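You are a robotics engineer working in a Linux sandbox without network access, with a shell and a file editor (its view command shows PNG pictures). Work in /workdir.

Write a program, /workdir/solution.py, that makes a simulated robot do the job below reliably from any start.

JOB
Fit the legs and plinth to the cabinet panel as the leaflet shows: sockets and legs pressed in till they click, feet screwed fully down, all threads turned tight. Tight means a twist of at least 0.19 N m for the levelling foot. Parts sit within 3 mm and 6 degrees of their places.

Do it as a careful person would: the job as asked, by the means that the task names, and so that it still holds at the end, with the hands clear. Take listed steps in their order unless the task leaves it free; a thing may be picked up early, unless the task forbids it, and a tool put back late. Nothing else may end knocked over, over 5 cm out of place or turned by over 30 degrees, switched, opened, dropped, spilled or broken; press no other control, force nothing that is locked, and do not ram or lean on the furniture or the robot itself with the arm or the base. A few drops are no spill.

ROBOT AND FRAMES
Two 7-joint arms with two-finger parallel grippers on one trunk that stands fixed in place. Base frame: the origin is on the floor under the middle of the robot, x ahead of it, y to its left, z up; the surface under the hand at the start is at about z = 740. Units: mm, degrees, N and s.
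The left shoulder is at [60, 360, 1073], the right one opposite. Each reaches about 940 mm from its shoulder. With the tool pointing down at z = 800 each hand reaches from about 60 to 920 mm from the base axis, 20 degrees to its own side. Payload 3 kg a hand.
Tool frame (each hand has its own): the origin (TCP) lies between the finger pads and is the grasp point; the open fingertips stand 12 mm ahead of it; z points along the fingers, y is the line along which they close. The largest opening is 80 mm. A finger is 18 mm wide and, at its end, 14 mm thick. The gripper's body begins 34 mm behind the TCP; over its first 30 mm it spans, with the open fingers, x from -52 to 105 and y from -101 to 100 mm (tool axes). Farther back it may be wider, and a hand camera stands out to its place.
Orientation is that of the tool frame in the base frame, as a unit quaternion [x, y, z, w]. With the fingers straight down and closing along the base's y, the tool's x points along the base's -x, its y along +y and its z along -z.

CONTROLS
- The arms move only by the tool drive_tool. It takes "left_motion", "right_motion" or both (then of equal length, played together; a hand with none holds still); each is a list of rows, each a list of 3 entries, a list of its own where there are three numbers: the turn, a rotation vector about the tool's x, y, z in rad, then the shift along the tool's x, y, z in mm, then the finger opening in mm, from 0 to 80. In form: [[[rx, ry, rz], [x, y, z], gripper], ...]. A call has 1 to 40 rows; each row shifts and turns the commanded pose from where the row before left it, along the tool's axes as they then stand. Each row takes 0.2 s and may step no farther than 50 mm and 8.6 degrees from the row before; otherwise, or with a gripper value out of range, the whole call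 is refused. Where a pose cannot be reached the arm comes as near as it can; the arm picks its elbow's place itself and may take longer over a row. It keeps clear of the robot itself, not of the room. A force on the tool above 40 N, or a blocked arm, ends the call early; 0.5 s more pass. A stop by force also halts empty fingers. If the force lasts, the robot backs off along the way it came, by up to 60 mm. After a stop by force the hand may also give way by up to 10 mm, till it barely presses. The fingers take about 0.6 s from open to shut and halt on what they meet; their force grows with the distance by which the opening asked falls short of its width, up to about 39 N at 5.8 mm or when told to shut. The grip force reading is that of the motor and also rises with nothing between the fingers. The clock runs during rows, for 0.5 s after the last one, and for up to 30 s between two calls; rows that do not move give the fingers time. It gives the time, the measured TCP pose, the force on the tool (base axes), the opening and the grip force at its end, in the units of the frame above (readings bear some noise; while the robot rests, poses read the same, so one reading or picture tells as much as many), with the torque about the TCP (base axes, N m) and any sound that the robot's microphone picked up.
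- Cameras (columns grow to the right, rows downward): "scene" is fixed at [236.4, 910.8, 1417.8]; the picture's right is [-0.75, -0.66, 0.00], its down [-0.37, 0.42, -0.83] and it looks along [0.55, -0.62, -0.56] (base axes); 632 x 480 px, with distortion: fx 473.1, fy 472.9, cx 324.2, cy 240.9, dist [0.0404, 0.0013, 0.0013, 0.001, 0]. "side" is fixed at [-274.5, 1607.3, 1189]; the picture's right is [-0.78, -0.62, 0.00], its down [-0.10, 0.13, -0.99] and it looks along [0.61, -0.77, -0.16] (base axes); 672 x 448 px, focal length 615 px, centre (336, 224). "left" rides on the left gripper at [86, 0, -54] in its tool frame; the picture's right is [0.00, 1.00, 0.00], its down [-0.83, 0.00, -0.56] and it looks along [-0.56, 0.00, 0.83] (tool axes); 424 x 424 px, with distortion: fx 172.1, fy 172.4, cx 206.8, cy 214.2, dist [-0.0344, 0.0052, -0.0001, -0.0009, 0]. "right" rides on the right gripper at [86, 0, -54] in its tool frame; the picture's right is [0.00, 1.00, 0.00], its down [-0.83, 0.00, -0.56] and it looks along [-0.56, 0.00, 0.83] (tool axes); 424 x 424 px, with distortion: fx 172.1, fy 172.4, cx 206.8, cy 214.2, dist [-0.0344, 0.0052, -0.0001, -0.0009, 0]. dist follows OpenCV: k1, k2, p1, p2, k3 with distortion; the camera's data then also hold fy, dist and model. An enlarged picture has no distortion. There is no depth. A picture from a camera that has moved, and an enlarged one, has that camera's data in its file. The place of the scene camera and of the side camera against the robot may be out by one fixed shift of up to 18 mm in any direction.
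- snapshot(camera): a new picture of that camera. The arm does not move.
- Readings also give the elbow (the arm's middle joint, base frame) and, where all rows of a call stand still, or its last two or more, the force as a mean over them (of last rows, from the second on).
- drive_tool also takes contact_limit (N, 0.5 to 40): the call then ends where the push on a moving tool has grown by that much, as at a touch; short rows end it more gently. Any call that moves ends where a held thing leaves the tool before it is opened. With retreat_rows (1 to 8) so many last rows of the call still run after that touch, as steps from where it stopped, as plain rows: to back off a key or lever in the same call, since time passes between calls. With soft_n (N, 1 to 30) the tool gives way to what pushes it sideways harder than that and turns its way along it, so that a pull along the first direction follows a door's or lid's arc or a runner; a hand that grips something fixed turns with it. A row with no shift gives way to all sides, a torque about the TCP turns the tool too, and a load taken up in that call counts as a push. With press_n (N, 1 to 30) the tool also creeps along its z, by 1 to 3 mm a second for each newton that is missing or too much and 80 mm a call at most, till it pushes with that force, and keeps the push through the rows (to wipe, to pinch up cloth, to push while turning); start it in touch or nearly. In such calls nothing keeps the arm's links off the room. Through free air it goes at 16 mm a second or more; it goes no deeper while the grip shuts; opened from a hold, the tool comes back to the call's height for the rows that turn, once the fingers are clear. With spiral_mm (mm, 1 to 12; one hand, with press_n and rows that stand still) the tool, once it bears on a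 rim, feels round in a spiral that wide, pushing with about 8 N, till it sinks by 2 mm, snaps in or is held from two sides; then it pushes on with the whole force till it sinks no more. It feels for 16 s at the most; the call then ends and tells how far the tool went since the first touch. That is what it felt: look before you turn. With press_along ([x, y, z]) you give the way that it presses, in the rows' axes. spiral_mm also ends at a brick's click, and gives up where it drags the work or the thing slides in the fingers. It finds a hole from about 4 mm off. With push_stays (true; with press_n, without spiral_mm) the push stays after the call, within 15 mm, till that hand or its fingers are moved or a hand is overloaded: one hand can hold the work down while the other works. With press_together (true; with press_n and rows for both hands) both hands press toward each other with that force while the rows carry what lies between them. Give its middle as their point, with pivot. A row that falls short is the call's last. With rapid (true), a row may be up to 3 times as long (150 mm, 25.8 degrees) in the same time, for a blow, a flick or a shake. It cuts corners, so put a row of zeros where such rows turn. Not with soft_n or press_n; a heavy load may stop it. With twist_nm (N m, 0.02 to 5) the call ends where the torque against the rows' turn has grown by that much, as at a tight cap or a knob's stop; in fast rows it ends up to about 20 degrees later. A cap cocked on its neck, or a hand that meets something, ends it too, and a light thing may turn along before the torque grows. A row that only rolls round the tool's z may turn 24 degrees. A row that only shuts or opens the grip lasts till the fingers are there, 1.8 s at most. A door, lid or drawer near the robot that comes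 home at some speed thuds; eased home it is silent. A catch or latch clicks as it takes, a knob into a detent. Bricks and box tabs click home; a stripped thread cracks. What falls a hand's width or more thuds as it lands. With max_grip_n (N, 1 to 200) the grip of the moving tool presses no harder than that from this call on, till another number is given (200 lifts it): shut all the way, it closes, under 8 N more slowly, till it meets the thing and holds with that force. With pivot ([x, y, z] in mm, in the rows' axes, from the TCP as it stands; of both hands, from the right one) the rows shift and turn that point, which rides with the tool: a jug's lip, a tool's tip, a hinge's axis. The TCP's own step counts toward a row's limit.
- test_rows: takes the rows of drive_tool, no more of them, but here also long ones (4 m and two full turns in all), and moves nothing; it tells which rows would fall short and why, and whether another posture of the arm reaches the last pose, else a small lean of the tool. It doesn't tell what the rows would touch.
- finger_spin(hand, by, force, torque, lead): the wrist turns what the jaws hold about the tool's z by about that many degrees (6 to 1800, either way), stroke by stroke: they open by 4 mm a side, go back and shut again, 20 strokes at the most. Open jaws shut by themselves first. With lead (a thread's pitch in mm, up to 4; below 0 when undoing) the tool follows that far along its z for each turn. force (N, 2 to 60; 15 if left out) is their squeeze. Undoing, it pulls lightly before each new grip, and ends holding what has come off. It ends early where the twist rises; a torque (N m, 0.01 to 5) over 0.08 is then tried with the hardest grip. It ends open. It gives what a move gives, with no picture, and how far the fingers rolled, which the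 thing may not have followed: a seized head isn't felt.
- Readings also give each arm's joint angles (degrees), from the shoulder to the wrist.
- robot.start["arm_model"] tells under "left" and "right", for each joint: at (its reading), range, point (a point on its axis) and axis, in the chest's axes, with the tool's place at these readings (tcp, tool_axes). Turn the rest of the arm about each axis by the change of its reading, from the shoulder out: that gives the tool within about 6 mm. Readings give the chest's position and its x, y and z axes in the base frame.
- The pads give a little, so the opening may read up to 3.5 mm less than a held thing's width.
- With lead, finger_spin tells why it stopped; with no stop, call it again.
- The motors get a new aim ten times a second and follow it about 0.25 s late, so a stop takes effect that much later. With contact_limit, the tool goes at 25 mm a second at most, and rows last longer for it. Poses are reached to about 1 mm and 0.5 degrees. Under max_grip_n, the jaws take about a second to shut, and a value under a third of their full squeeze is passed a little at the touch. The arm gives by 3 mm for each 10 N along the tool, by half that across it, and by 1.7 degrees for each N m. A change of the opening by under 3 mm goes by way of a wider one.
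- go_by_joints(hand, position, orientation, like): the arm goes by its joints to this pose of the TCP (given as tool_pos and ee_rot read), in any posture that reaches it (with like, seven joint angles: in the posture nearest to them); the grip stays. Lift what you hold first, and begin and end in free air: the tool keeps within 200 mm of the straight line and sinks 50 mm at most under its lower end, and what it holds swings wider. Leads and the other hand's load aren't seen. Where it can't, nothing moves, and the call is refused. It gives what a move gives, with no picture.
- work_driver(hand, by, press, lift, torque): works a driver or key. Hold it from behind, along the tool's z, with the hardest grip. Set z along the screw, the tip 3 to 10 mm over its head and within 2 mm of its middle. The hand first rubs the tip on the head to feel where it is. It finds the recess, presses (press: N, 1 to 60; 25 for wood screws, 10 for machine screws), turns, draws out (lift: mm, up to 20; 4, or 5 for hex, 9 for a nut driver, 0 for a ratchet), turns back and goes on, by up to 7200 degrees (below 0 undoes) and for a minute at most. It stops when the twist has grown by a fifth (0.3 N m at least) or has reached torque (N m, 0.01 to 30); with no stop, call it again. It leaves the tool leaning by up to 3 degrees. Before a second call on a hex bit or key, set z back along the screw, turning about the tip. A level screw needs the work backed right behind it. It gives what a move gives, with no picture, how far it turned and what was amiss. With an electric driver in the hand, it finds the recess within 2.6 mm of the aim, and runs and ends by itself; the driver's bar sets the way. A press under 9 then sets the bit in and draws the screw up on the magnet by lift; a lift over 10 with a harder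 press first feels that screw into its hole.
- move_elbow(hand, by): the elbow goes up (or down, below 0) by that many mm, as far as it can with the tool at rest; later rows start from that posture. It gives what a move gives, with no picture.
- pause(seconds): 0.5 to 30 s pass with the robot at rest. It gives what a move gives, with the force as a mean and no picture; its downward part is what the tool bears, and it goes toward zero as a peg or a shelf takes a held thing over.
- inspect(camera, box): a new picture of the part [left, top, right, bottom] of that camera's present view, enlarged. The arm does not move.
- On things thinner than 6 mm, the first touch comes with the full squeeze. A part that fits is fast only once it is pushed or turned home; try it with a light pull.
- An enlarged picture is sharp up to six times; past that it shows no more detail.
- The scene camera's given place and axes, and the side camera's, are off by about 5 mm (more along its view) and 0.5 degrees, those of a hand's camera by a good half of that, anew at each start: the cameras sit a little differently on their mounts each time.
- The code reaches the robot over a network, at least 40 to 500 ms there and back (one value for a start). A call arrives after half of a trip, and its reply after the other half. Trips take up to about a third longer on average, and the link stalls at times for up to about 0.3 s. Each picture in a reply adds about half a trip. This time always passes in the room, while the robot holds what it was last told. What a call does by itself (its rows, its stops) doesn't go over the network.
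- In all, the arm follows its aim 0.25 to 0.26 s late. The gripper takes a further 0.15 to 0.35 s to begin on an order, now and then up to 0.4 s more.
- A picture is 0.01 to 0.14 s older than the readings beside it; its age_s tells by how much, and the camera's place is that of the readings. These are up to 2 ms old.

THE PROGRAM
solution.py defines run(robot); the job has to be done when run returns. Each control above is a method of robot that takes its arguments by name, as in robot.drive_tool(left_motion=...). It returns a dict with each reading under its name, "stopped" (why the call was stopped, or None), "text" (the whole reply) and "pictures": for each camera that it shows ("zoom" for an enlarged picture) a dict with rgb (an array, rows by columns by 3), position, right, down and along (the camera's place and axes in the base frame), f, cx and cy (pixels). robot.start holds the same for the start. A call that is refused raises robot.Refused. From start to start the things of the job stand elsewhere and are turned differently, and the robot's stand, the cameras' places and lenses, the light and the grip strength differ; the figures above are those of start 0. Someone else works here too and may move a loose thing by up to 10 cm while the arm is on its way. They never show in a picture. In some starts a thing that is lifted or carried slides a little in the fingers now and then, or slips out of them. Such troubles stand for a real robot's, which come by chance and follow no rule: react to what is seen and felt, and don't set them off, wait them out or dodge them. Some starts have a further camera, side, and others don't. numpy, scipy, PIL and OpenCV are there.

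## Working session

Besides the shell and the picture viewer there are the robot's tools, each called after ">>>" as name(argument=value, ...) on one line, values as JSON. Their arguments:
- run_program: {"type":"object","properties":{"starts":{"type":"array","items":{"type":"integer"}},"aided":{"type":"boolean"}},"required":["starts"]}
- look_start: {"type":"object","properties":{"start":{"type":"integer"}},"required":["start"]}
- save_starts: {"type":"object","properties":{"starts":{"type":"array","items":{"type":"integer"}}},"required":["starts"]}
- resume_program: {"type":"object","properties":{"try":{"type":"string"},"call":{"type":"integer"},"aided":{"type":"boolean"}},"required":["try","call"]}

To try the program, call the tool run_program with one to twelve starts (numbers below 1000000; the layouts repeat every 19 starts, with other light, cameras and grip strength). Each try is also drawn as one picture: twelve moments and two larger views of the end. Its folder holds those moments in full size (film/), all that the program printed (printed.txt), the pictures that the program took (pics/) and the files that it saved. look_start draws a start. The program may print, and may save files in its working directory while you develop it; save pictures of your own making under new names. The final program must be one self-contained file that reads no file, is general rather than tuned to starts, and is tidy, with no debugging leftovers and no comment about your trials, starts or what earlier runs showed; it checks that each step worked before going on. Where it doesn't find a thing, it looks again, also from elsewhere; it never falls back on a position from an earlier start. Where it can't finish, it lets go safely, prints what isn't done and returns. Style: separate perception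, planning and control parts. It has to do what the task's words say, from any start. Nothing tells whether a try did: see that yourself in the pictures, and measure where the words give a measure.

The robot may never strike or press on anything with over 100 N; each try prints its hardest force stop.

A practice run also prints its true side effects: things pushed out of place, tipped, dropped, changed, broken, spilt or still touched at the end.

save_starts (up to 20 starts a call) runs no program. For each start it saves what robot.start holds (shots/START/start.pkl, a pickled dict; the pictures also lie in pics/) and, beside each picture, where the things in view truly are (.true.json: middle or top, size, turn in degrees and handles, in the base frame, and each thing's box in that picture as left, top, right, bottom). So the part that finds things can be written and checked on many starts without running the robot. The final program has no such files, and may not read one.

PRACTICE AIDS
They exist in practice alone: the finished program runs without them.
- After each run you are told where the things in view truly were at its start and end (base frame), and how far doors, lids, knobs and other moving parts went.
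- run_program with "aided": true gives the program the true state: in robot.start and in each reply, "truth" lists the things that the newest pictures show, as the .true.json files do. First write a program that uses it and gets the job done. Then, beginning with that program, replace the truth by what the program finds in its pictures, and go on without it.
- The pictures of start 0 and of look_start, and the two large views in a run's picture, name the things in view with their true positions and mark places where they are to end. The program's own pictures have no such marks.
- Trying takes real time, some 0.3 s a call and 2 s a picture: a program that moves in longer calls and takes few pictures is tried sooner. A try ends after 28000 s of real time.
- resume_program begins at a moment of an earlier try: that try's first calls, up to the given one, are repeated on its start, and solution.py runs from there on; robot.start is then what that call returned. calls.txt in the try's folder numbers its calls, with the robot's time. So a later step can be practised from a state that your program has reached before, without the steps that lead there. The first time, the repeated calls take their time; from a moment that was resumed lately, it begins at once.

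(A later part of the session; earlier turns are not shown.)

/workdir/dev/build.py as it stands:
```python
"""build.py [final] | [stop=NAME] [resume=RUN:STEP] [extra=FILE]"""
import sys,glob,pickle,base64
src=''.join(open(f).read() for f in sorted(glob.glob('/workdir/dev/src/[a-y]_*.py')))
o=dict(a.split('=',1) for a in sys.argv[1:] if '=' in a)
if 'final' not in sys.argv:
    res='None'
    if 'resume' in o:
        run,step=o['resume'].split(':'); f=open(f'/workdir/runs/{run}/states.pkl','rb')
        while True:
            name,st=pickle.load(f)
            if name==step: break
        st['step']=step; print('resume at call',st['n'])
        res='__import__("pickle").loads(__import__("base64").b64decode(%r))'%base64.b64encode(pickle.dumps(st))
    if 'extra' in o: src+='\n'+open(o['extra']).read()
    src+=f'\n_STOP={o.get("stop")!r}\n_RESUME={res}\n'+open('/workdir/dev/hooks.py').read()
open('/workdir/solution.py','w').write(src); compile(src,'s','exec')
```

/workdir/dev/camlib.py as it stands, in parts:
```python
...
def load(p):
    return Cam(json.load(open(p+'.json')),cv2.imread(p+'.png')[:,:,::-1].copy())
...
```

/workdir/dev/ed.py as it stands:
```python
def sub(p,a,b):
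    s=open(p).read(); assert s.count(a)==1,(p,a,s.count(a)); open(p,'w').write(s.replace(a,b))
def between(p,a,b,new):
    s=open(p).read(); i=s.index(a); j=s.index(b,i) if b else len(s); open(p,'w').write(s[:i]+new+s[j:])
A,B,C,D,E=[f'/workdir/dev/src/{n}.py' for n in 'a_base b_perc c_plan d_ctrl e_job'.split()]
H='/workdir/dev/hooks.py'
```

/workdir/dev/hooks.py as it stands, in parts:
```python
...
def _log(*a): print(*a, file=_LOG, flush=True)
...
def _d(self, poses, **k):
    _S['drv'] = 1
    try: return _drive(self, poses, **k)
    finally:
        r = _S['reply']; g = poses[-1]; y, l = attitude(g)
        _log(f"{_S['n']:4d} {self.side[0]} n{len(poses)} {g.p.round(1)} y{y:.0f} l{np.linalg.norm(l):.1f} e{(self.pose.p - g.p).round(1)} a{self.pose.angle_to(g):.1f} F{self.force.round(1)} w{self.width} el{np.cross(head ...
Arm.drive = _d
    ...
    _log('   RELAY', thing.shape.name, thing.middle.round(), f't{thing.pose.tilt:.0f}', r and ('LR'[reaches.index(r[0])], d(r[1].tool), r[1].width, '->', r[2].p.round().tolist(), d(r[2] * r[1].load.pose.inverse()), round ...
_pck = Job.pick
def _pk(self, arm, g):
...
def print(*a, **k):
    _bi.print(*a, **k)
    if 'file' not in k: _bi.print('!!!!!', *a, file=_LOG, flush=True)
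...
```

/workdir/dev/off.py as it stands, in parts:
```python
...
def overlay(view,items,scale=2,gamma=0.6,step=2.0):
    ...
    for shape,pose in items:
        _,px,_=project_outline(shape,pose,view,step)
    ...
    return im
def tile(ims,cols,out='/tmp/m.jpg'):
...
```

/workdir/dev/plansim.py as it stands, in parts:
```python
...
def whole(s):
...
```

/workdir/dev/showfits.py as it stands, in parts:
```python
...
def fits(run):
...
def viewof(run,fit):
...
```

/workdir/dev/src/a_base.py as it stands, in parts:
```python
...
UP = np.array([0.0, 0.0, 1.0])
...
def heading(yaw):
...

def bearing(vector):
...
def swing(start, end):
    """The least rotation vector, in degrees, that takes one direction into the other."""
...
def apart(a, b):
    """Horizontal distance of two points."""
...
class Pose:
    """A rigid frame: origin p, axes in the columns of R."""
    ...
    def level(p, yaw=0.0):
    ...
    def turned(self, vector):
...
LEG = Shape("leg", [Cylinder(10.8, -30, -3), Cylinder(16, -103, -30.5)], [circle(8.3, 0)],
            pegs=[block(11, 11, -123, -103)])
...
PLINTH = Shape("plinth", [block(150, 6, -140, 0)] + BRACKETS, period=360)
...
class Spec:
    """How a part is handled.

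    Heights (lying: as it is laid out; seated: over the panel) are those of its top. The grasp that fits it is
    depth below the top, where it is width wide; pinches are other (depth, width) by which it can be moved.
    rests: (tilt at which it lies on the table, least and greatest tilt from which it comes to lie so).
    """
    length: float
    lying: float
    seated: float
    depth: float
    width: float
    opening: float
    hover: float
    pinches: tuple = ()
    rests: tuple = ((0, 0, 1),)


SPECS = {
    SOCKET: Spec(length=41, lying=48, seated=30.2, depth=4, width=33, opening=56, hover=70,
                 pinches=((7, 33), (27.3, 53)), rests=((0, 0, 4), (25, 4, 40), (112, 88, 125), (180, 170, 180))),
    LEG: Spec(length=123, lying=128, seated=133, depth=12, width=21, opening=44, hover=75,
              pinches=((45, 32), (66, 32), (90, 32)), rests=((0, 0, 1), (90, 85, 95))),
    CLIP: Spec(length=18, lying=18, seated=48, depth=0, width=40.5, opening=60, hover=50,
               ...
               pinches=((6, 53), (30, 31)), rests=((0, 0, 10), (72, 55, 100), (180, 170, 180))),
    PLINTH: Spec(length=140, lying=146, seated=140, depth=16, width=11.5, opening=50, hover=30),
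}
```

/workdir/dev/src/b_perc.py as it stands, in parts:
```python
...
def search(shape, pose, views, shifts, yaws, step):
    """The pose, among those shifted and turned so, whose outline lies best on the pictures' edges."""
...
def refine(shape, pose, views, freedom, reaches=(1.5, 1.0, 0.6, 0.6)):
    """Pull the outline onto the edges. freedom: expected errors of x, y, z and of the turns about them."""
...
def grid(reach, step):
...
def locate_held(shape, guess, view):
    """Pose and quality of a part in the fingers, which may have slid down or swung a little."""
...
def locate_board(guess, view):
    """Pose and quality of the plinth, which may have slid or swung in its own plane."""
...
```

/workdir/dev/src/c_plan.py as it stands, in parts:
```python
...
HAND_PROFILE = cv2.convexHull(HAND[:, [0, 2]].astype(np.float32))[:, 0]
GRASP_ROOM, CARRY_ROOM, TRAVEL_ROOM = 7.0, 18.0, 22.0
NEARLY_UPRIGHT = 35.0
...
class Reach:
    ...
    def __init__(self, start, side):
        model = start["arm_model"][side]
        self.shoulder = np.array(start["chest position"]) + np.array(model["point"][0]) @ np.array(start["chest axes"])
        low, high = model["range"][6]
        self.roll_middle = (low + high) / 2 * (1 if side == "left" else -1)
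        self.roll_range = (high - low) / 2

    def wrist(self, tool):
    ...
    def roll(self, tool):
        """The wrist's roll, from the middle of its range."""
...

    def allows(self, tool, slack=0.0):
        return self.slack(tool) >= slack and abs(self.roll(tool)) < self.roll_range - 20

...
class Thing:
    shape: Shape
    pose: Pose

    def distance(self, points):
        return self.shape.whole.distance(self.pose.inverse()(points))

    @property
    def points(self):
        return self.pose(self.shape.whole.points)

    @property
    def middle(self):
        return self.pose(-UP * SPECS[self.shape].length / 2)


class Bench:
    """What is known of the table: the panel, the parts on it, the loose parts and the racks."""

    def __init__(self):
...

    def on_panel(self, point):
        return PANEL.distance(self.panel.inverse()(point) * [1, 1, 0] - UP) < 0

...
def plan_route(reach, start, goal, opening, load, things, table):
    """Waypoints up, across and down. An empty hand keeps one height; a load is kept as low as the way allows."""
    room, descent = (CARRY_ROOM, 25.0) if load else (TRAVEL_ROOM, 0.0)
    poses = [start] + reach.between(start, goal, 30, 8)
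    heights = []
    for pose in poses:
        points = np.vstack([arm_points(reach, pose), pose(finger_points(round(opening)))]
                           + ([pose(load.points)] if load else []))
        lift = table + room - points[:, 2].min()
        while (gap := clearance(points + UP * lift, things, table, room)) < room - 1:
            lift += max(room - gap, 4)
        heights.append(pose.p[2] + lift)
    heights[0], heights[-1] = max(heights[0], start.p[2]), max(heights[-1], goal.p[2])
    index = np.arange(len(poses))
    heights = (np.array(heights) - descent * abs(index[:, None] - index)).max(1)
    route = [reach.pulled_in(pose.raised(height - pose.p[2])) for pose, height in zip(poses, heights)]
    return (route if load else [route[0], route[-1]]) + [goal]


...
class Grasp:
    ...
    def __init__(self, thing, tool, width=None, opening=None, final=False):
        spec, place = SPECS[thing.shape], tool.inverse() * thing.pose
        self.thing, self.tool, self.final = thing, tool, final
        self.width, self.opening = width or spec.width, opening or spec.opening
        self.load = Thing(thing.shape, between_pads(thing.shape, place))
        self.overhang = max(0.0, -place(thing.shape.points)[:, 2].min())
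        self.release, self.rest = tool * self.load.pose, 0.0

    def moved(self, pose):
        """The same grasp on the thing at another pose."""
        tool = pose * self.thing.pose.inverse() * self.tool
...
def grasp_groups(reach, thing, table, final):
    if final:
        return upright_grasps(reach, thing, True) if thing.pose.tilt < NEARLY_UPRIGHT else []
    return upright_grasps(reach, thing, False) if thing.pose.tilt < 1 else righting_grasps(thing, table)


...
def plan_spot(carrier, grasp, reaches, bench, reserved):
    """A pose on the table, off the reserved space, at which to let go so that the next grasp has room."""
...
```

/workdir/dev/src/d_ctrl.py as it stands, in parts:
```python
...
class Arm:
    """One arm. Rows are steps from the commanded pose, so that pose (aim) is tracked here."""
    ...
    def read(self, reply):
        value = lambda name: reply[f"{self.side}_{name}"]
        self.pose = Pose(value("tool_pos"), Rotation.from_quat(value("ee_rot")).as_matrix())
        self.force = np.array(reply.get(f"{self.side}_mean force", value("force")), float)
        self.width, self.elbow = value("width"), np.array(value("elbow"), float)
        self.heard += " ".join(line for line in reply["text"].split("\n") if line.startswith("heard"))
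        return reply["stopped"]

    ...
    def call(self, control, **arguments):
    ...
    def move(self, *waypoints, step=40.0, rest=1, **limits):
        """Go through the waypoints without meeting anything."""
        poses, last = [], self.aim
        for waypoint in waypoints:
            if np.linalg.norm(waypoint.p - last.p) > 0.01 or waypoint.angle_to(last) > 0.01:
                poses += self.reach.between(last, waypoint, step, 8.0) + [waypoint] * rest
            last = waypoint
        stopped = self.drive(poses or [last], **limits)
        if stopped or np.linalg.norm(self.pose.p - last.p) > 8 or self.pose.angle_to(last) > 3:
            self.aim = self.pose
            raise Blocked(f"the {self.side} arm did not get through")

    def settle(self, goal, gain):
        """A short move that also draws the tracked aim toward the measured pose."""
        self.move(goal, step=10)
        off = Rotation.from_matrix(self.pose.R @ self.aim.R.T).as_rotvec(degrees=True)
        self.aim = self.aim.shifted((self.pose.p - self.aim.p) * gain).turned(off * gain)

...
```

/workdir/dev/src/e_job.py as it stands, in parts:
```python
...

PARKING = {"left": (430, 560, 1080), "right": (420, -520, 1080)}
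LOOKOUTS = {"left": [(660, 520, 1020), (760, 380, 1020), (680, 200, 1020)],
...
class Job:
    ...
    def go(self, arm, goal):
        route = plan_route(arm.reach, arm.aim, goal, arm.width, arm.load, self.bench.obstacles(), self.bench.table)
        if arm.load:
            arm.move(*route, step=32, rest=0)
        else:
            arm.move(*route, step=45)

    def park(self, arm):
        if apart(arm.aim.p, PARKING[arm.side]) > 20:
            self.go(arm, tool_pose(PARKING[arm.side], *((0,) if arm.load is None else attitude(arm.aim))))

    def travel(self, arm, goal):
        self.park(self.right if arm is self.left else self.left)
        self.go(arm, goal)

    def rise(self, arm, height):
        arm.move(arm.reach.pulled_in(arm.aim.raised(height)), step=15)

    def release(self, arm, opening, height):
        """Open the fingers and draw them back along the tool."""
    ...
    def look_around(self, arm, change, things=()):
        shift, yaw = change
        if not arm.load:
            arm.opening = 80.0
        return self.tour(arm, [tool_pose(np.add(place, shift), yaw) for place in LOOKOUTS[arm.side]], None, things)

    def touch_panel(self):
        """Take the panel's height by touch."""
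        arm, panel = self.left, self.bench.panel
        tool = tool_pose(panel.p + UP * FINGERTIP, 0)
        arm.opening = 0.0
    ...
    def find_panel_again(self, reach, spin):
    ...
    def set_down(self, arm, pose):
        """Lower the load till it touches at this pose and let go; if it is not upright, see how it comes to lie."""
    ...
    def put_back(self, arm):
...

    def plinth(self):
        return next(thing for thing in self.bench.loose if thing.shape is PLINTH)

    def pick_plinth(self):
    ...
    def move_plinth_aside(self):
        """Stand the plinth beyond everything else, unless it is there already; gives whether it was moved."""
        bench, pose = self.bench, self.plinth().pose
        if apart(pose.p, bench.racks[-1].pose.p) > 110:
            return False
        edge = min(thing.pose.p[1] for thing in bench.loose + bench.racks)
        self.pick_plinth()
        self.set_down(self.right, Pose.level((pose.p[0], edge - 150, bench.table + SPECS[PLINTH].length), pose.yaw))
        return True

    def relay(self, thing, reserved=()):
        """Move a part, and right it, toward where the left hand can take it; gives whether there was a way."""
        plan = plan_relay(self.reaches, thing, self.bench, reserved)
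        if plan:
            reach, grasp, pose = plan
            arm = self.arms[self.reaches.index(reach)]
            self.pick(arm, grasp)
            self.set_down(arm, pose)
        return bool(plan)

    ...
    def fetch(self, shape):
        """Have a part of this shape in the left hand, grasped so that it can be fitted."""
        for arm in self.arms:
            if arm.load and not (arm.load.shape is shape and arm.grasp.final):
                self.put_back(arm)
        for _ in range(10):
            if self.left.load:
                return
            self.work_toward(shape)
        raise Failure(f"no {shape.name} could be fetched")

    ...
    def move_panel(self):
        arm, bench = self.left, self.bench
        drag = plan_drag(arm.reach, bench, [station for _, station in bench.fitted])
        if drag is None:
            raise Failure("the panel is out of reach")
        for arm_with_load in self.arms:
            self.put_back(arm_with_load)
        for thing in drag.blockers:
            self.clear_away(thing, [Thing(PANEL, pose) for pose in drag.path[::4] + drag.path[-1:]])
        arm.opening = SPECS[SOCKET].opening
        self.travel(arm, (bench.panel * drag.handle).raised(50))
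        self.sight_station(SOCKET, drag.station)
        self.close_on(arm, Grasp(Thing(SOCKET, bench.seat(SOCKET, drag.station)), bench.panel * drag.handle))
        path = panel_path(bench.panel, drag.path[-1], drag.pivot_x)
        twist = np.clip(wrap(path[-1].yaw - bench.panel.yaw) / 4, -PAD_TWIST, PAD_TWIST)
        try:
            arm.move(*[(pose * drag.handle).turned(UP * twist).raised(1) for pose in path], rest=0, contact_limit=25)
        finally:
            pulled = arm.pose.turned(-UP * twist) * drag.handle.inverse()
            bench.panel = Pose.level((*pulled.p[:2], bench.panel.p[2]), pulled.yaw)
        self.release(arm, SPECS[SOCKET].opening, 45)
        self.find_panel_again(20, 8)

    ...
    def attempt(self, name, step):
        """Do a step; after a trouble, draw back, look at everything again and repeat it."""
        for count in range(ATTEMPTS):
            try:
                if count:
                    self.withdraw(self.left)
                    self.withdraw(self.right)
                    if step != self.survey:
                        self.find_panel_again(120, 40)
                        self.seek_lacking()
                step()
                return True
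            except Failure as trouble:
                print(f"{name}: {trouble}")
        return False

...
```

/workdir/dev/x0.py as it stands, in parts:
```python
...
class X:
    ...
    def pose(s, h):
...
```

View /workdir/runs/023_start103/film.png

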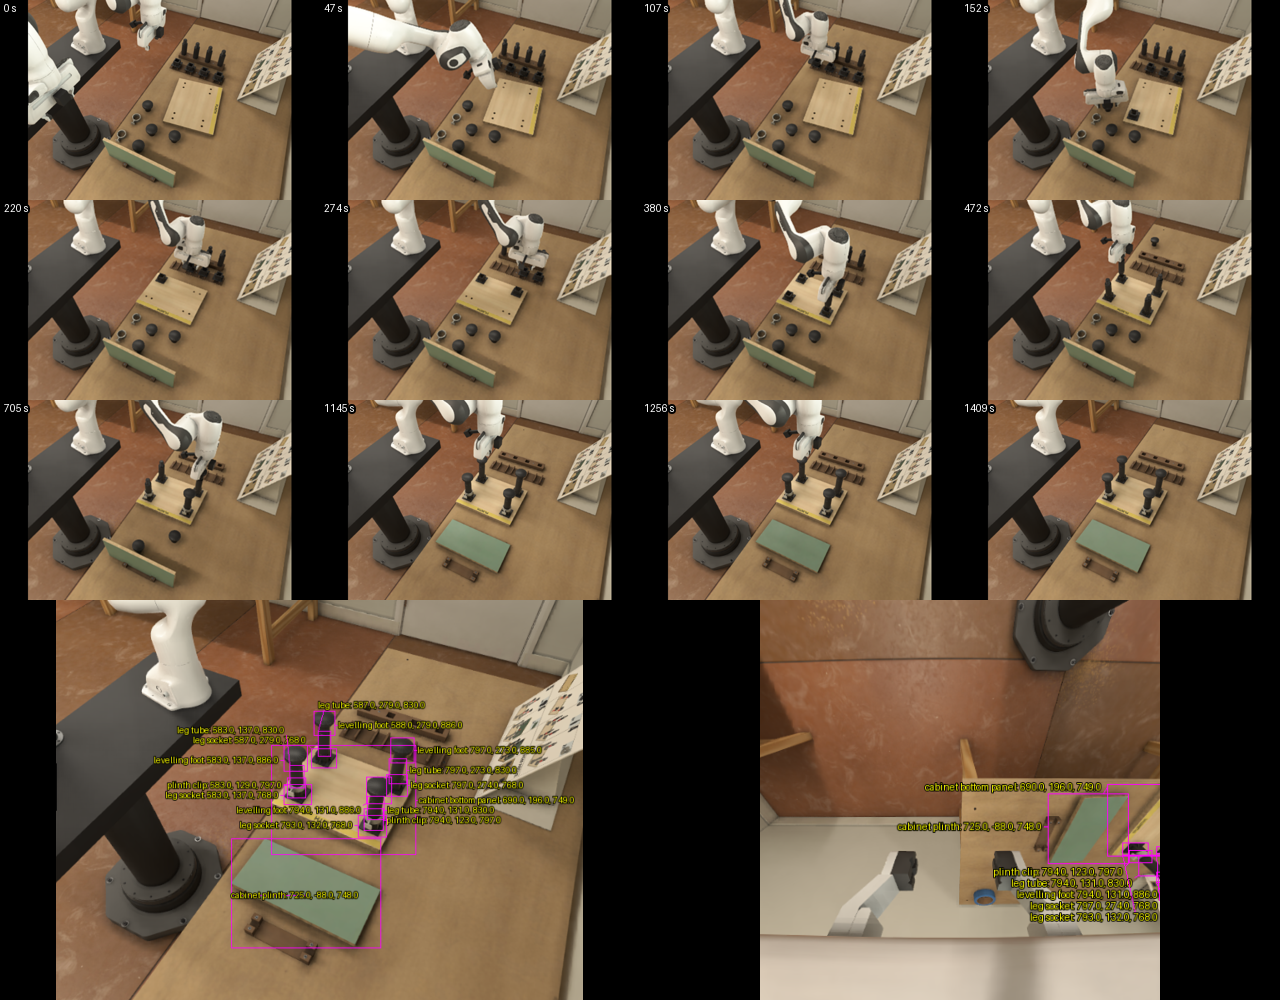

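```bash
cd /workdir && sed -n 343,368p runs/023_start9/log.txt | cut -c1-200; grep -n -i 'force\b.*N\|above\|blocked' runs/023_start{107,9,113}/log.txt | cut -c1-260 | head; cat dev/showfits.py; cat dev/off.py | head -50
```

```text
 343 l n2 [801.9 267.7 878.5] y-2 l0.9 e[0.4 0.7 0.1] a0.2 F[-0.2 -2.6 -0.9] w21.3 el111 
 344 l n2 [801.9 267.7 878.5] y-2 l0.9 e[0.4 1.2 0.8] a0.2 F[-0.6 -0.7 -0.6] w44.3 el111 
 345 l n4 [801.5 267.3 914.5] y-2 l0.9 e[ 0.1  1.3 -1.3] a0.2 F[ 0.8  0.1 -0.2] w44.3 el110 
 346 l n3 [801.5 267.3 934.5] y-2 l0.9 e[0.6 1.9 0.5] a0.2 F[0.  0.1 0.1] w44.3 el107 
===== leg 4 call 346 clock 757.5 cpu 144
   PICK left leg [766. 529. 806.] final
 347 l n9 [765.8 529.2 915.9] y-0 l0.0 e[-0.1  1.6 -0.3] a0.3 F[ 0.5  0.5 -0.3] w44.3 el118 
 348   locate leg [765.48 530.38 867.86] d[-0.27  1.13  0.  ] yaw-0.5 dang0.0 tilt0.0 q0.54 est-true [0.48 0.38 0.36] yaw -0.5 truetilt 0
 349 l n3 [765.5 530.4 895.9] y-0 l0.0 e[0.4 1.  0.1] a0.3 F[ 1.1 -1.1 -0.5] w44.3 el121 
 350 l n3 [765.5 530.4 884.9] y-0 l0.0 e[ 0.7  2.4 -0.3] a0.3 F[ 0.3 -0.3 -0.1] w44.3 el123 
 351 l n2 [765.5 530.4 884.9] y-0 l0.0 e[ 0.3  1.1 -0.1] a0.3 F[0.3 0.8 0.5] w44.3 el122 
 352 l n6 [765.5 530.4 855.9] y-0 l0.0 e[0.9 0.5 0. ] a0.3 F[ 0.2 -0.4 -0.3] w44.3 el121 6 
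 353 l n2 [765.5 530.4 855.9] y-0 l0.0 e[0.9 0.5 0.2] a0.2 F[-0.1 -0.2 -0. ] w21.7 el121 
 354 l n3 [765.5 530.4 875.9] y-0 l0.0 e[ 0.6 -0.2 -0.1] a0.2 F[-0.5  0.5 -0.3] w20.5 el121 
 355 l n21 [587.8 135.3 973.9] y-2 l0.3 e[-1.8  0.7  2.7] a0.2 F[-0.2  0.7 -1. ] w20.7 el157 
 356   locate_held leg [586.16 137.02 973.62] d[  1.07   0.93 -14.94] yaw-2.4 dang0.9 tilt0.7 q0.20 est-true [-5.28 -4.38  3.13] yaw 1.6 truetilt 8
!!!!! leg 4: the leg does not show in the fingers
 357 l n3 [ 587.8  135.3 1000. ] y-2 l0.3 e[-0.8  0.5  3.6] a0.2 F[-0.4  0.7  0.5] w20.7 el153 
 358 l n7 [ 660.3  192.9 1033.9] y0 l0.0 e[0.4 1.1 2.3] a0.4 F[-0.1  0.2 -0.8] w20.7 el143 
 359   locate panel [693.29 190.47 757.86] d[-1.12 -2.39  0.  ] yaw177.8 dang0.2 tilt0.0 q0.63 est-true [-0.71 -0.53 -0.14] yaw -0.2 truetilt 0
   TRUTH panel[694,191,749]y178t0 clip[634,-14,749]y-93t0 clip[616,-117,749]y-91t0 plinth[732,-207,816]y-90t0 socket[587,132,767]y-2t0 tube[797,126,830]y-94t0 foot[718,-20,762]y-92t0 socket[801,268,76
   stock plinth[ 731 -210  886]y-0t0 leg[843 529 868]y-0t0 clip[ 616 -108  758]y-88t0 clip[636  -6 758]y-96t0 foot[ 696 -131  784]y0t0 foot[719 -21 784]y0t0 foot[888 -19 784]y0t0 foot[793 -15 784]y0t0
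 361 l n7 [586.9 132.4 973.9] y-2 l0.3 e[-0.1 -0.3  3.3] a0.3 F[-0.5  0.3 -0.6] w20.7 el158 
 362   locate_held leg [584.75 133.49 975.49] d[ -1.13   1.31 -13.67] yaw-1.9 dang0.1 tilt0.1 q0.21 est-true [-7.26 -4.66  4.99] yaw 2.1 truetilt 8
!!!!! leg 4: the leg does not show in the fingers
 363 l n3 [ 586.9  132.4 1000. ] y-2 l0.3 e[ 1.  -0.1  4.4] a0.2 F[ 0.7 -0.2 -0.2] w20.7 el152 
runs/023_start107/log.txt:84:  87 l n2 [857.9 335.2 784. ] y-90 l0.0 e[ 0.5  0.2 -0.1] a0.3 F[-0.5 -0.   2.3] w33.2 el25 row 2 (left hand): the force on the tool passed its limit at 40 N (the
runs/023_start9/log.txt:36:  42 l n2 [610.3 431.  783.9] y90 l0.0 e[ 1.5 -0.2  0.5] a0.3 F[-0.2 -0.1  1.7] w33.4 el75 row 1 (left hand): the force on the tool passed its limit at 40 N (the
runs/023_start113/log.txt:106: 109 l n28 [798.7 275.7 780.9] y-1 l0.0 e[ 1.3  0.  19.5] a0.2 F[-0.1  0.5  3.3] w12.0 el82 25 row 22 (left hand): the force on the tool passed its limit at 40 N (th
"""showfits.py RUN n1 n2 ... : overlay logged fits on their pictures"""
exec(open('/workdir/dev/off.py').read())
import pickle
def fits(run):
    f=open(f'{run}/fits.pkl','rb'); L=[]
    while True:
        try: L.append(pickle.load(f))
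        except EOFError: return L
SH={s.name:s for s in (SOCKET,LEG,CLIP,FOOT,PLINTH,PANEL,HOLE_PAIR,HOLE)}
def viewof(run,fit):
    best=None
    for f in glob.glob(f'{run}/pics/*.json'):
        if 'true' in f or 'scene' in f or 'side' in f: continue
        d=json.load(open(f)); dist=np.linalg.norm(np.array(d['position'])-fit['cam'][0])
        if dist<12:
            v=loadview(f[:-5]+'.png',width=fit['width']); v.camera=Pose(*fit['cam'])
            off=np.linalg.norm(v.project(fit['guess'][0])-212)
            c=(round(dist/3),off)
            if best is None or c<best[0]: best=c,v,f
    return best[1]
if __name__=='__main__':
    run=glob.glob(f'/workdir/runs/{sys.argv[1]}*')[0]; ns=[int(a) for a in sys.argv[2:]]
    ims=[overlay(viewof(run,f),[(SH[f['shape']],Pose(*f['pose']))],scale=1,step=1.5) for f in fits(run) if f['n'] in ns]
    tile(ims,min(3,len(ims)))
import sys,glob,json,os,time
import numpy as np, cv2
np.set_printoptions(suppress=True,precision=2,linewidth=200)
_src=''.join(open(f).read() for f in sorted(glob.glob('/workdir/dev/src/[a-y]_*.py')))
exec(compile(_src,'sol','exec'),globals())
CAM=Pose([86,0,-54],np.array([[0,1,0],[-.827,0,-.562],[-.562,0,.827]]).T)
def loadview(f,mount=None,width=80):
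    d=json.load(open(f[:-4]+'.json')); d['rgb']=cv2.imread(f)[:,:,::-1]
    g=Pose(d['position'],np.array([d['right'],d['down'],d['along']]).T)
    return View(d,g*CAM.inverse(),width,mount)
def pics(run,kind): return [f for f in sorted(glob.glob(f'{run}/pics/*_{kind}.png'),key=lambda f:int(os.path.basename(f).split('_')[0])) if not os.path.basename(f).startswith('000')]
def truth(s):
    seen={}
    for f in glob.glob(f'/workdir/shots/{s%19}/pics/*.true.json'):
        for t in json.load(open(f))['things']: seen[(t['name'],tuple(t['centre']))]=t
    return list(seen.values())
def overlay(view,items,scale=2,gamma=0.6,step=2.0):
    im=cv2.resize((255*(view.rgb/255)**gamma).astype(np.uint8)[:,:,::-1],None,fx=scale,fy=scale,interpolation=cv2.INTER_CUBIC).copy()
    for shape,pose in items:
        _,px,_=project_outline(shape,pose,view,step)
        for u in px: cv2.circle(im,tuple(int(v) for v in np.round(((u+.5)*scale-.5)*16)),14,(0,0,255),-1,cv2.LINE_AA,4)
    return im
def tile(ims,cols,out='/tmp/m.jpg'):
    ims=list(ims)
    while len(ims)%cols: ims.append(ims[0]*0)
    cv2.imwrite(out,np.vstack([np.hstack(ims[i:i+cols]) for i in range(0,len(ims),cols)]),[cv2.IMWRITE_JPEG_QUALITY,90])
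STARTS=(0,1,2,4,5,6,8,11,12,14,15,17)
```

```bash
cd /workdir && python dev/showfits.py 023_start9 356 362; grep -n -B3 -A4 'passed its limit' runs/023_start{107,9,113}/log.txt | cut -d/ -f3- | cut -c1-220; sed -n 222,242p runs/023_start9/log.txt | cut -c1-220; grep -i 'force' runs/023_start9/printed.txt
```

```text
log.txt-81-  84 l n3 [857.9 335.2 805. ] y-90 l0.0 e[-1.9 -1.5  0.4] a0.3 F[-0.5 -1.1  1.2] w56.1 el39 
log.txt-82-  85 l n2 [857.9 335.2 805. ] y-90 l0.0 e[ 0.1  0.3 -0. ] a0.2 F[-0.8  0.1 -0.5] w56.1 el32 
log.txt-83-  86 l n5 [857.9 335.2 784. ] y-90 l0.0 e[ 0.8  0.6 -1.6] a0.2 F[-1.2  0.3  0.3] w56.1 el21 6 
log.txt:84:  87 l n2 [857.9 335.2 784. ] y-90 l0.0 e[ 0.5  0.2 -0.1] a0.3 F[-0.5 -0.   2.3] w33.2 el25 row 2 (left hand): the force on the tool passed its limit at 40 N (the
log.txt-85-  89 l n44 [795.  133.8 785. ] y178 l0.0 e[-1.4  0.5 -0.1] a0.9 F[ 0.2 -0.5 -0.3] w33.2 el91 25 
log.txt-86-  90 l n2 [795.  133.8 785. ] y178 l0.0 e[-1.6  0.5 -0.1] a0.4 F[-0.3 -0.3 -0.2] w56.4 el89 
log.txt-87-  91 l n4 [795.  133.8 830. ] y178 l0.0 e[-1.2  1.7  1.5] a0.4 F[ 0.7 -0.6  0. ] w56.4 el93 
log.txt-88-  92 l n31 [ 653.7  194.7 1033.8] y-0 l0.0 e[-2.1  1.8 -1.1] a0.6 F[ 0.1  0.3 -0.6] w56.4 el53 
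--
log.txt-33-  39 l n3 [610.3 431.  815.9] y90 l0.0 e[-0.4  0.5  0.9] a0.2 F[ 0.4 -0.2 -0.9] w55.6 el71 
log.txt-34-  40 l n3 [610.3 431.  804.9] y90 l0.0 e[-0.5  0.9  0.4] a0.2 F[-0.8 -0.3  0.2] w55.6 el78 
log.txt-35-  41 l n5 [610.3 431.  783.9] y90 l0.0 e[ 0.6 -0.4 -1.8] a0.2 F[-0.4  0.3  0.1] w55.6 el77 6 
log.txt:36:  42 l n2 [610.3 431.  783.9] y90 l0.0 e[ 1.5 -0.2  0.5] a0.3 F[-0.2 -0.1  1.7] w33.4 el75 row 1 (left hand): the force on the tool passed its limit at 40 N (the
log.txt-37-  43 l n3 [610.3 431.  803.9] y90 l0.0 e[ 1.  -0.1  0.4] a0.2 F[ 0.2 -1.  -0.8] w33.4 el74 
log.txt-38-  44 l n27 [758.   93.1 863.3] y-101 l0.0 e[ 3.   2.2 -1.4] a0.3 F[-0.7  0.6 -0.3] w33.2 el112 
log.txt-39-  45   locate_held socket [761.45  95.17 865.89] d[ 0.53  0.22 -1.77] yaw-101.1 dang0.5 tilt0.7 q0.70 est-true [ 0.6  -0.61  0.39] yaw -0.1 truetilt 0
log.txt-40-  46   locate hole pair [758.87  93.1  757.86] d[0.89 0.35 0.  ] yaw-101.3 dang0.0 tilt0.0 q0.98 
--
log.txt-103- 106 l n3 [798.  275.6 812.8] y-1 l0.3 e[ 0.9  2.2 -1.4] a0.3 F[0.3 0.5 0. ] w56.0 el83 
log.txt-104- 107 l n2 [798.7 275.7 813.5] y-1 l0.0 e[ 1.   1.6 -0.9] a0.2 F[-0.1 -0.4 -0.5] w56.0 el85 
log.txt-105- 108 l n2 [798.7 275.7 813.5] y-1 l0.0 e[ 1.1  1.7 -0.7] a0.2 F[ 0.1 -0.1  0.1] w12.0 el85 
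log.txt:106: 109 l n28 [798.7 275.7 780.9] y-1 l0.0 e[ 1.3  0.  19.5] a0.2 F[-0.1  0.5  3.3] w12.0 el82 25 row 22 (left hand): the force on the tool passed its limit at 40 N (th
log.txt-107- 110 l n4 [798.7 275.7 845.4] y-1 l0.0 e[ 1.3 -0.3  0. ] a0.2 F[-0.1  0.3 -0.5] w12.0 el85 
log.txt-108-===== socket 2 call 110 clock 234.7 cpu 49
log.txt-109-   PICK left socket [778. 429. 767.] final
log.txt-110- 111 l n15 [778.  429.2 835.2] y90 l0.0 e[ 1.6 -0.3  0.2] a0.2 F[-0.3 -0.4  1. ] w56.3 el56 
 220 l n20 [669.6 671.8 832. ] y2 l25.0 e[ 0.2  0.3 -0.1] a0.3 F[ 0.2 -0.5  0.1] w51.7 el99 
 221   locate leg [638.92 670.86 756.12] d[-0.03  0.05  0.  ] yaw-88.4 dang0.0 tilt90.1 q0.65 est-true [-0.61  0.8   0.21] yaw -0.4 truetilt 90
 222 l n2 [678.  672.1 813.9] y2 l25.0 e[-0.  -0.3  0.7] a0.3 F[-0.1  0.5  1.5] w51.7 el97 
 223 l n3 [682.7 672.2 803.9] y2 l25.0 e[-0.1  0.8  0.4] a0.3 F[ 0.2 -0.4  0.8] w51.7 el97 
 224 l n9 [701.5 672.8 763.5] y2 l25.0 e[ 1.1  0.7 -1.1] a0.3 F[ 0.1 -0.4  0.6] w51.7 el91 6 
 225 l n2 [701.5 672.8 763.5] y2 l25.0 e[ 1.1  0.7 -0.9] a0.3 F[-0.   0.1 -0. ] w31.0 el91 
 226 l n3 [701.5 672.8 783.5] y2 l25.0 e[0.1 2.7 0.4] a0.3 F[-0.1  0.2 -0.3] w31.0 el93 
 227 l n18 [626.7 675.3 827.5] y122 l64.3 e[ 28.4   0.3 -12.6] a54.5 F[-1.2 -0.1  0.6] w0.0 el130 row 13 (left hand): the held thing left the tool
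!!!!! leg 3: the leg slipped out of the fingers
 228 l n2 [655.1 675.6 814.9] y76 l44.9 e[ 0.3 -0.9  0. ] a0.0 F[-0.3 -0.2 -0.2] w12.0 el130 
 229 l n9 [655.1 675.6 934.9] y76 l44.9 e[ 1.5 -0.2 -0.6] a0.0 F[-0.5  0.2  0.6] w12.0 el121 
 230 l n17 [ 659.3  190.1 1033.9] y-0 l0.0 e[ 3.7 -0.8  0.9] a0.4 F[0.8 0.4 0.1] w12.0 el96 
 231   locate panel [693.33 190.19 757.86] d[-0.05  0.11  0.  ] yaw177.6 dang0.0 tilt0.0 q0.69 est-true [-0.67  0.19 -0.14] yaw -0.4 truetilt 0
   TRUTH panel[694,190,749]y178t0 clip[634,-14,749]y-93t0 clip[616,-117,749]y-91t0 plinth[732,-207,816]y-90t0 socket[587,132,767]y-2t0 tube[681,666,756]y130t90 foot[718,-20,762]y-92t0 socket[802,267,768]y178t0 tube[689,5
 233 l n9 [680. 450. 990.] y-40 l0.0 e[ 1.9 -1.5 -1.3] a0.3 F[ 0.6 -0.1  0. ] w79.8 el120 
 235 l n5 [780. 310. 990.] y-40 l0.0 e[ 1.1 -2.7  1.9] a0.3 F[0.7 0.4 0.3] w79.8 el104 
 237 l n6 [700. 130. 990.] y-40 l0.0 e[ 2.9 -1.4 -0.9] a0.3 F[ 0.6 -0.4  0.2] w79.8 el122 
 239 l n16 [ 430.  560. 1080.] y-0 l0.0 e[ 0.3 -2.  -2.6] a0.2 F[-0.7 -0.4 -0.3] w79.8 el207 
 240 r n16 [680. -90. 990.] y-40 l0.0 e[-7.2 -4.7 -1.4] a0.5 F[-0.2  0.5  0.3] w80.0 el-26 
!!!!! leg 3: the right arm did not get through
 241 r n2 [ 672.8  -94.7 1000. ] y-40 l0.3 e[-0.8  0.9  0. ] a0.0 F[ 0.2  0.2 -0.3] w80.0 el-26 
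```

View /tmp/m.jpg

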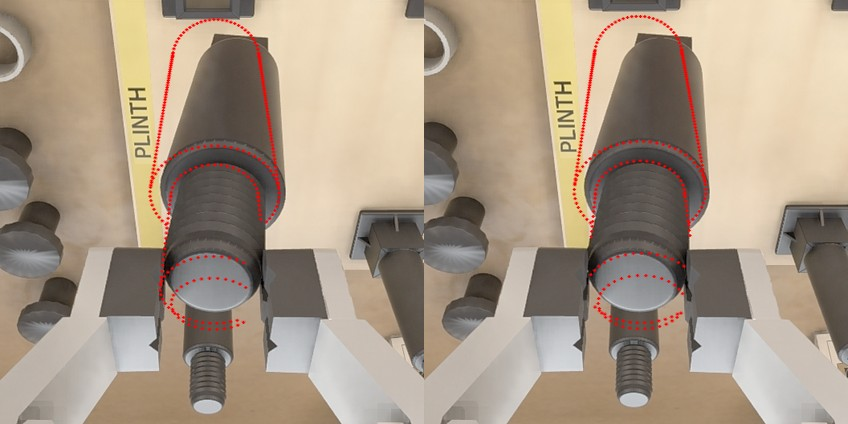

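```bash
cd /workdir && python - <<'EOF'
import re,glob
for f in sorted(glob.glob('runs/0[12][0-9]_*/log.txt')):
    for l in open(f):
        m=re.search(r'locate_held (\w+) .* d\[(.*?)\].*q(\S+) (.*)',l)
        if m:
            d=[float(x) for x in m.group(2).split()]
            if d[2]<-3 or float(m.group(3))<0.35 or 'truetilt 0' not in l and 'truetilt 1' not in l and 'truetilt' in l: print(f[5:-8],l.strip()[:190].replace('locate_held',''))
EOF
```

```text
013_start0 146    socket [590.84 139.99 869.05] d[-0.66  0.21  0.01] yaw2.0 dang2.7 tilt2.5 q0.70 est-true [-0.27 -0.11 -0.43] yaw -0.0 truetilt 3
016_start3 170    socket [600.87 136.51 868.12] d[-0.65  0.21  0.76] yaw5.2 dang3.0 tilt2.8 q0.74 est-true [-0.23  0.51 -1.36] yaw -0.8 truetilt 3
016_start7 146    socket [591.89 136.1  870.02] d[-1.84  0.47  1.14] yaw1.4 dang2.8 tilt2.9 q0.74 est-true [-0.18  1.14  0.54] yaw -0.6 truetilt 3
017_start1 44    socket [729.74  83.11 866.43] d[-0.47  0.78 -2.31] yaw-83.0 dang1.0 tilt1.1 q0.72 est-true [-0.23 -0.29 -1.07] yaw 0.0 truetilt 2
017_start17 144    socket [795.34 120.18 868.62] d[0.35 0.17 0.62] yaw-3.7 dang2.4 tilt2.5 q0.66 est-true [0.35 0.08 0.14] yaw 0.3 truetilt 3
017_start4 150    socket [594.36 135.87 869.25] d[ 0.54 -0.13  0.62] yaw0.7 dang2.8 tilt3.1 q0.68 est-true [ 0.36 -0.02  0.78] yaw -0.3 truetilt 3
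017_start6 161    socket [581.26 135.32 868.97] d[ 0.24 -0.06  0.16] yaw-1.8 dang2.8 tilt2.8 q0.64 est-true [0.28 0.31 0.5 ] yaw -0.8 truetilt 3
019_start101 162    socket [587.35 136.09 868.6 ] d[-0.45 -0.13 -0.3 ] yaw0.4 dang1.8 tilt1.6 q0.67 est-true [ 0.41 -0.36  0.1 ] yaw -0.6 truetilt 2
019_start102 85    socket [794.06 277.21 868.5 ] d[-1.92  1.31  0.07] yaw0.7 dang1.4 tilt1.3 q0.75 est-true [0.04 0.74 1.  ] yaw 0.7 truetilt 2
019_start102 153    socket [585.41 136.15 859.17] d[-0.85  0.72 -9.05] yaw0.2 dang1.2 tilt0.8 q0.77 est-true [0.62 0.36 0.67] yaw 0.2 truetilt 1
019_start103 101    socket [794.51 272.75 858.65] d[ -0.26   0.27 -12.98] yaw-0.9 dang0.7 tilt0.7 q0.72 est-true [ 0.46 -0.01  0.15] yaw 0.1 truetilt 1
019_start105 164    socket [585.28 134.88 868.13] d[-0.32  0.09  0.11] yaw-1.2 dang1.7 tilt1.5 q0.66 est-true [ 0.25 -0.58 -0.37] yaw -0.2 truetilt 2
019_start107 160    socket [583.92 134.04 868.8 ] d[-0.83  0.83 -0.04] yaw-0.5 dang1.3 tilt1.2 q0.61 est-true [0.9  1.46 0.3 ] yaw -0.5 truetilt 2
019_start108 150    socket [600.13 130.12 866.99] d[-0.74  0.35 -0.25] yaw4.9 dang2.1 tilt2.1 q0.60 est-true [-0.03 -0.14  0.5 ] yaw -0.1 truetilt 2
019_start110 151    socket [586.87 136.31 863.43] d[-0.06  0.57 -5.52] yaw-0.8 dang0.6 tilt0.3 q0.60 est-true [-0.04  0.37 -1.07] yaw 0.2 truetilt 1
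023_start1 162    socket [583.92 136.18 862.8 ] d[-1.55  0.56 -5.04] yaw-0.1 dang0.2 tilt0.1 q0.72 est-true [-0.12  0.17  0.3 ] yaw -0.1 truetilt 0
023_start103 100    socket [794.74 272.92 866.51] d[-0.22  0.12 -2.16] yaw-1.0 dang1.9 tilt1.9 q0.69 est-true [0.66 0.58 0.02] yaw -0.0 truetilt 2
023_start103 168    socket [583.91 135.28 867.14] d[-0.75  0.38 -1.54] yaw-0.8 dang2.9 tilt2.9 q0.73 est-true [-0.2   0.31 -0.34] yaw 0.2 truetilt 3
023_start103 421    foot [586.67 278.23 974.11] d[-0.23  0.76 -9.86] yaw28.9 dang1.2 tilt1.3 q0.70 est-true [0.15 0.26 0.12] yaw -20.1 truetilt 1
023_start111 84    socket [807.01 265.4  868.45] d[ 2.33 -0.62 -0.01] yaw-4.7 dang2.1 tilt0.4 q0.09 est-true [ 4.14 -0.51 70.95] yaw -2.7 truetilt 1
023_start114 45    socket [808.42 300.44 864.64] d[ 0.2   0.38 -5.07] yaw-79.6 dang1.7 tilt1.9 q0.73 est-true [ 0.53 -0.24 -0.84] yaw 0.4 truetilt 2
023_start115 165    socket [585.66 135.07 868.02] d[ 0.06 -0.14  0.19] yaw-0.6 dang2.3 tilt2.3 q0.60 est-true [ 0.71 -0.12 -0.46] yaw -0.6 truetilt 3
023_start116 144    socket [801.86 128.27 865.02] d[-1.25  0.08 -5.9 ] yaw-0.6 dang1.2 tilt0.5 q0.75 est-true [0.03 0.33 0.52] yaw 0.4 truetilt 1
023_start117 133    socket [792.13 132.49 867.28] d[-0.6   0.99 -0.61] yaw-0.6 dang1.3 tilt1.3 q0.65 est-true [0.12 1.03 0.79] yaw 0.4 truetilt 2
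023_start117 164    socket [584.57 136.81 868.49] d[-0.5   0.21 -0.11] yaw-0.9 dang2.0 tilt2.0 q0.68 est-true [ 0.43  0.51 -0.  ] yaw 0.1 truetilt 2
023_start9 356    leg [586.16 137.02 973.62] d[  1.07   0.93 -14.94] yaw-2.4 dang0.9 tilt0.7 q0.20 est-true [-5.28 -4.38  3.13] yaw 1.6 truetilt 8
023_start9 362    leg [584.75 133.49 975.49] d[ -1.13   1.31 -13.67] yaw-1.9 dang0.1 tilt0.1 q0.21 est-true [-7.26 -4.66  4.99] yaw 2.1 truetilt 8
023_start9 368    leg [585.24 136.13 973.7 ] d[ -0.14   1.37 -14.76] yaw-2.1 dang1.3 tilt1.2 q0.22 est-true [-5.53 -2.63  3.21] yaw 1.9 truetilt 8
023_start9 374    leg [590.11 134.07 975.44] d[  0.9    1.24 -15.22] yaw-2.1 dang1.8 tilt1.8 q0.21 est-true [-2.88 -2.35  2.97] yaw 1.9 truetilt 8
023_start9 380    leg [587.94 133.31 973.15] d[ -0.64   1.55 -15.71] yaw-1.9 dang1.4 tilt1.3 q0.23 est-true [-5.78 -1.55  1.67] yaw 2.1 truetilt 8
023_start9 386    leg [586.14 135.2  973.32] d[ -1.14   1.47 -14.34] yaw-1.9 dang1.1 tilt1.1 q0.22 est-true [-5.97 -1.59  3.83] yaw 2.1 truetilt 8
```

```bash
cd /workdir && cat > /tmp/e.py <<'EOF'
exec(open('/workdir/dev/ed.py').read())
between(B,'def locate_held(','def locate_board(','''def locate_held(shape, guess, view):
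    """Pose and quality of a part in the fingers, which may have slid down or swung."""
    spin = 2 if shape.period else 0
    held, held_score = search(shape, guess, [view], grid(2, 0.5), (0,), 0.7)
    slides = np.vstack([grid(1, 0.5) - UP * drop for drop in np.arange(2, 16, 0.5)])
    slid, slid_score = search(shape, guess, [view], slides, (0,), 0.7)
    if slid_score > 1.1 * held_score:
        fit = refine(shape, slid, [view], (0.5, 0.5, 2, 1.5, 1.5, spin))
    else:
        fit = refine(shape, held, [view], (1.5, 1.5, 0.6, 1, 1, spin))
    if fit[1] < 0.4:
        slides = np.vstack([grid(1, 1) - UP * drop for drop in np.arange(0, 24, 1.5)])
        swung, _ = max((search(shape, guess.turned(tilt), [view], slides, (0,), 1.5) for tilt in grid(14, 2)),
                       key=lambda found: found[1])
        wide = refine(shape, swung, [view], (0.7, 0.7, 2, 2, 2, spin), (2.5, 1.5, 1, 0.6))
        fit = wide if wide[1] > fit[1] + 0.1 else fit
    return fit


''')
EOF
python /tmp/e.py; cat > /tmp/t.py <<'EOF'
import sys; sys.argv=['x']; __name__='x'
exec(open('/workdir/dev/showfits.py').read())
run='/workdir/runs/023_start9'; ims=[]
T={356:[-5.28,-4.38,3.13],362:[-7.26,-4.66,4.99],368:[-5.53,-2.63,3.21]}
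for f in fits(run):
    if f['n'] in T and f['shape']=='leg':
        v=viewof(run,f); t0=time.time(); p,q=locate_held(LEG,Pose(*f['guess']),v)
        true=Pose(*f['pose'])(-UP*61.5)-T[f['n']]
        print(p.p-f['guess'][0],p.tilt,q,p(-UP*61.5)-true,time.time()-t0)
        ims.append(overlay(v,[(LEG,p)],scale=1,step=1.5))
tile(ims,3)
import glob
qs={}
import re
for fn in glob.glob('/workdir/runs/02[3]*/log.txt')+glob.glob('/workdir/runs/019*/log.txt'):
    for l in open(fn):
        m=re.search(r'locate_held (\w+) .*q(\S+) ',l)
        if m: qs.setdefault(m.group(1),[]).append(float(m.group(2)))
for k,v in qs.items(): print(k,np.percentile(v,[0,5,10,50,100]))
EOF
python /tmp/t.py
```

```text
[ -0.61   0.35 -18.61] 7.746990827958733 0.6736278802988014 [-0.49  0.11  0.02] 1.672743558883667
[ -0.62  -0.07 -18.47] 7.735084464656378 0.6713693079054993 [-0.7  -0.23  0.75] 1.7416210174560547
[ -0.6   -0.53 -18.43] 7.555314824863707 0.6643426390333547 [-0.38 -0.17  0.07] 1.7190628051757812
socket [0.09 0.56 0.58 0.66 0.77]
leg [0.2  0.23 0.64 0.69 0.75]
clip [0.47 0.52 0.53 0.57 0.62]
foot [0.53 0.61 0.63 0.69 0.76]
```

```bash
cd /workdir && cat > /tmp/e.py <<'EOF'
exec(open('/workdir/dev/ed.py').read())
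sub(B,'if fit[1] < 0.4:','if fit[1] < 0.45:')
sub(A,'seated=133, depth=12,','seated=133, depth=16,')
# posture
sub(C,'''        self.roll_middle = (low + high) / 2 * (1 if side == "left" else -1)
''','''        self.mirror = 1 if side == "left" else -1
        self.roll_middle = (low + high) / 2 * self.mirror
''')
sub(C,'''    def allows(self, tool''','''    def easy_posture(self, tool):
        """Rough joint angles for this pose with the elbow up and no joint wound round."""
        return [-self.mirror * bearing(tool.p - self.shoulder), 20, 0, 95, 0, 60,
                self.mirror * (self.roll(tool) + self.roll_middle)]

    def allows(self, tool''')
sub(D,'''self.width, self.elbow = value("width"), np.array(value("elbow"), float)''','''self.width, self.joints = value("width"), np.array(value("joint angles"), float)''')
sub(D,'''        poses, last = [], self.aim
        for waypoint in waypoints:''','''        poses, last = [], self.aim
        tolerance = 8 + 0.015 * np.linalg.norm(waypoints[-1].p - last.p)
        for waypoint in waypoints:''')
sub(D,'np.linalg.norm(self.pose.p - last.p) > 8 or','np.linalg.norm(self.pose.p - last.p) > tolerance or')
sub(D,'''    def settle(self''','''    @property
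    def wound_up(self):
        """Whether the shoulder or the forearm has rolled so far that it may soon meet its stop."""
        return abs(self.joints[[0, 2, 4]]).max() > 105

    def unwind(self):
        self.read(self.call("go_by_joints", hand=self.side, position=self.aim.p.tolist(),
                            orientation=Rotation.from_matrix(self.aim.R).as_quat().tolist(),
                            like=[float(angle) for angle in self.reach.easy_posture(self.aim)]))
        self.aim = self.pose

    def settle(self''')
sub(E,'PARKING = {"left": (430, 560, 1080), "right": (420, -520, 1080)}','PARKING = {"left": (600, 700, 1040), "right": (690, -480, 1040)}')
between(E,'        if arm.load:\n            arm.move(*route','    def park(','''        if not arm.load:
            arm.move(*route, step=45)
        elif arm.load.shape is PLINTH:
            arm.move(*route, step=5, rest=0, contact_limit=10)
        else:
            arm.move(*route, step=32, rest=0)

''')
sub(E,'''        self.park(self.right if arm is self.left else self.left)
''','''        self.park(self.right if arm is self.left else self.left)
        if arm.wound_up and not arm.load:
            self.park(arm)
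            arm.unwind()
''')
sub(C,'''    room, descent = (CARRY_ROOM, 25.0) if load else (TRAVEL_ROOM, 0.0)
''','''    room, descent = (SPECS[load.shape].carry, 25.0) if load else (TRAVEL_ROOM, 0.0)
''')
sub(C,'GRASP_ROOM, CARRY_ROOM, TRAVEL_ROOM = 7.0, 18.0, 22.0','GRASP_ROOM, TRAVEL_ROOM = 7.0, 22.0')
sub(A,'''    rests: tuple = ((0, 0, 1),)
''','''    rests: tuple = ((0, 0, 1),)
    carry: float = 18.0
''')
sub(A,'opening=50, hover=30),','opening=50, hover=30, carry=11),')
# upright release for final grasps; lay down
sub(C,'''        self.release, self.rest = tool * self.load.pose, 0.0
''','''        self.release, self.rest = tool * self.load.pose, 0.0
        if final:
            self.release = self.release.turned(-swing(UP, self.release.R[:, 2]))
''')
sub(C,'''            if final:
                grasp.release = grasp.release.turned(-swing(UP, grasp.release.R[:, 2]))
''','')
sub(E,'''        if arm.load:
            self.set_down(arm, arm.grasp.thing.pose)
''','''        """Set a load down, on a free spot if it can stand there, else where it came from."""
        if not arm.load:
            return
        if arm.load.shape is PLINTH:
            spot = self.bench.plinth_spot()
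        else:
            spot = arm.grasp.final and plan_spot(arm.reach, arm.grasp, self.reaches, self.bench, ())
        self.set_down(arm, spot or arm.grasp.thing.pose)
''')
between(E,'        bench, pose = self.bench, self.plinth().pose','    def relay(','''        if apart(self.plinth().pose.p, self.bench.plinth_spot().p) < 40:
            return False
        self.pick_plinth()
        self.put_back(self.right)
        return True

''')
sub(C,'''    def on_panel(self''','''    def plinth_spot(self):
        """Where the plinth stands out of the way, beyond its stand."""
        stand = self.racks[-1].pose
        return Pose.level((stand.p[0], stand.p[1] - 150, self.table + SPECS[PLINTH].length), stand.yaw)

    def on_panel(self''')
sub(E,'''        for arm_with_load in self.arms:
            self.put_back(arm_with_load)
''','''        self.empty_hands()
''')
sub(E,'''        for arm in self.arms:
            self.put_back(arm)
        for _ in range(3):''','''        self.empty_hands()
        for _ in range(3):''')
sub(E,'''    def plinth(self):''','''    def empty_hands(self):
        for arm in self.arms:
            self.put_back(arm)

    def plinth(self):''')
sub(E,'''                        self.find_panel_again(120, 40)
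''','''                        self.find_panel_again(120, 40)
                        if count % 2 == 0:
                            self.empty_hands()
''')
sub(H,'''el{np.cross(heading(bearing(self.reach.wrist(self.pose) - self.reach.shoulder)), self.elbow - self.reach.shoulder)[2]:.0f}"''','''j{self.joints[[0,1,2,4]].round().astype(int).tolist()}".replace(', ', ',')''')
sub(H,'''_pck = Job.pick''','''_unw = Arm.unwind
def _un(self):
    j = self.joints; _unw(self); _log('   UNWIND', self.side, j, self.joints, self.pose.p)
Arm.unwind = _un
_pck = Job.pick''')
EOF
python /tmp/e.py && python dev/build.py && (time python dev/plansim.py 0 7 13) 2>&1 | tail -20
```

```text
0 | Lc-91/0 Rc-73/17 >590,-90 Lc-63/0 Lf-32/0 Rf94/42 >630,-50 Lf-36/0 Rf22/17 >650,-50 Lf-35/0 Rf122/35 >630,-50 Lf-36/0 Rp-0/0 P-0/0 19
7 | Lc-79/0 Lf-83/5 >650,670 Lc-104/23 >590,-90 Lc-44/0 Lf28/0 Lf-32/0 Rf-7/17 >650,-50 Lf-35/0 Rf138/41 >630,-50 Lf-36/0 Rp-0/0 P-0/0 36
13 | Lc-84/0 Rc-58/11 >590,-70 Lc-48/0 Lf-30/0 Rf-70/29 >630,-50 Lf-36/0 Rf-156/41 >650,-50 Lf-35/0 Rf121/48 >630,-50 Lf-36/0 Rp-0/0 P-0/0 21

real	0m41.810s
user	1m10.809s
sys	0m0.338s
```

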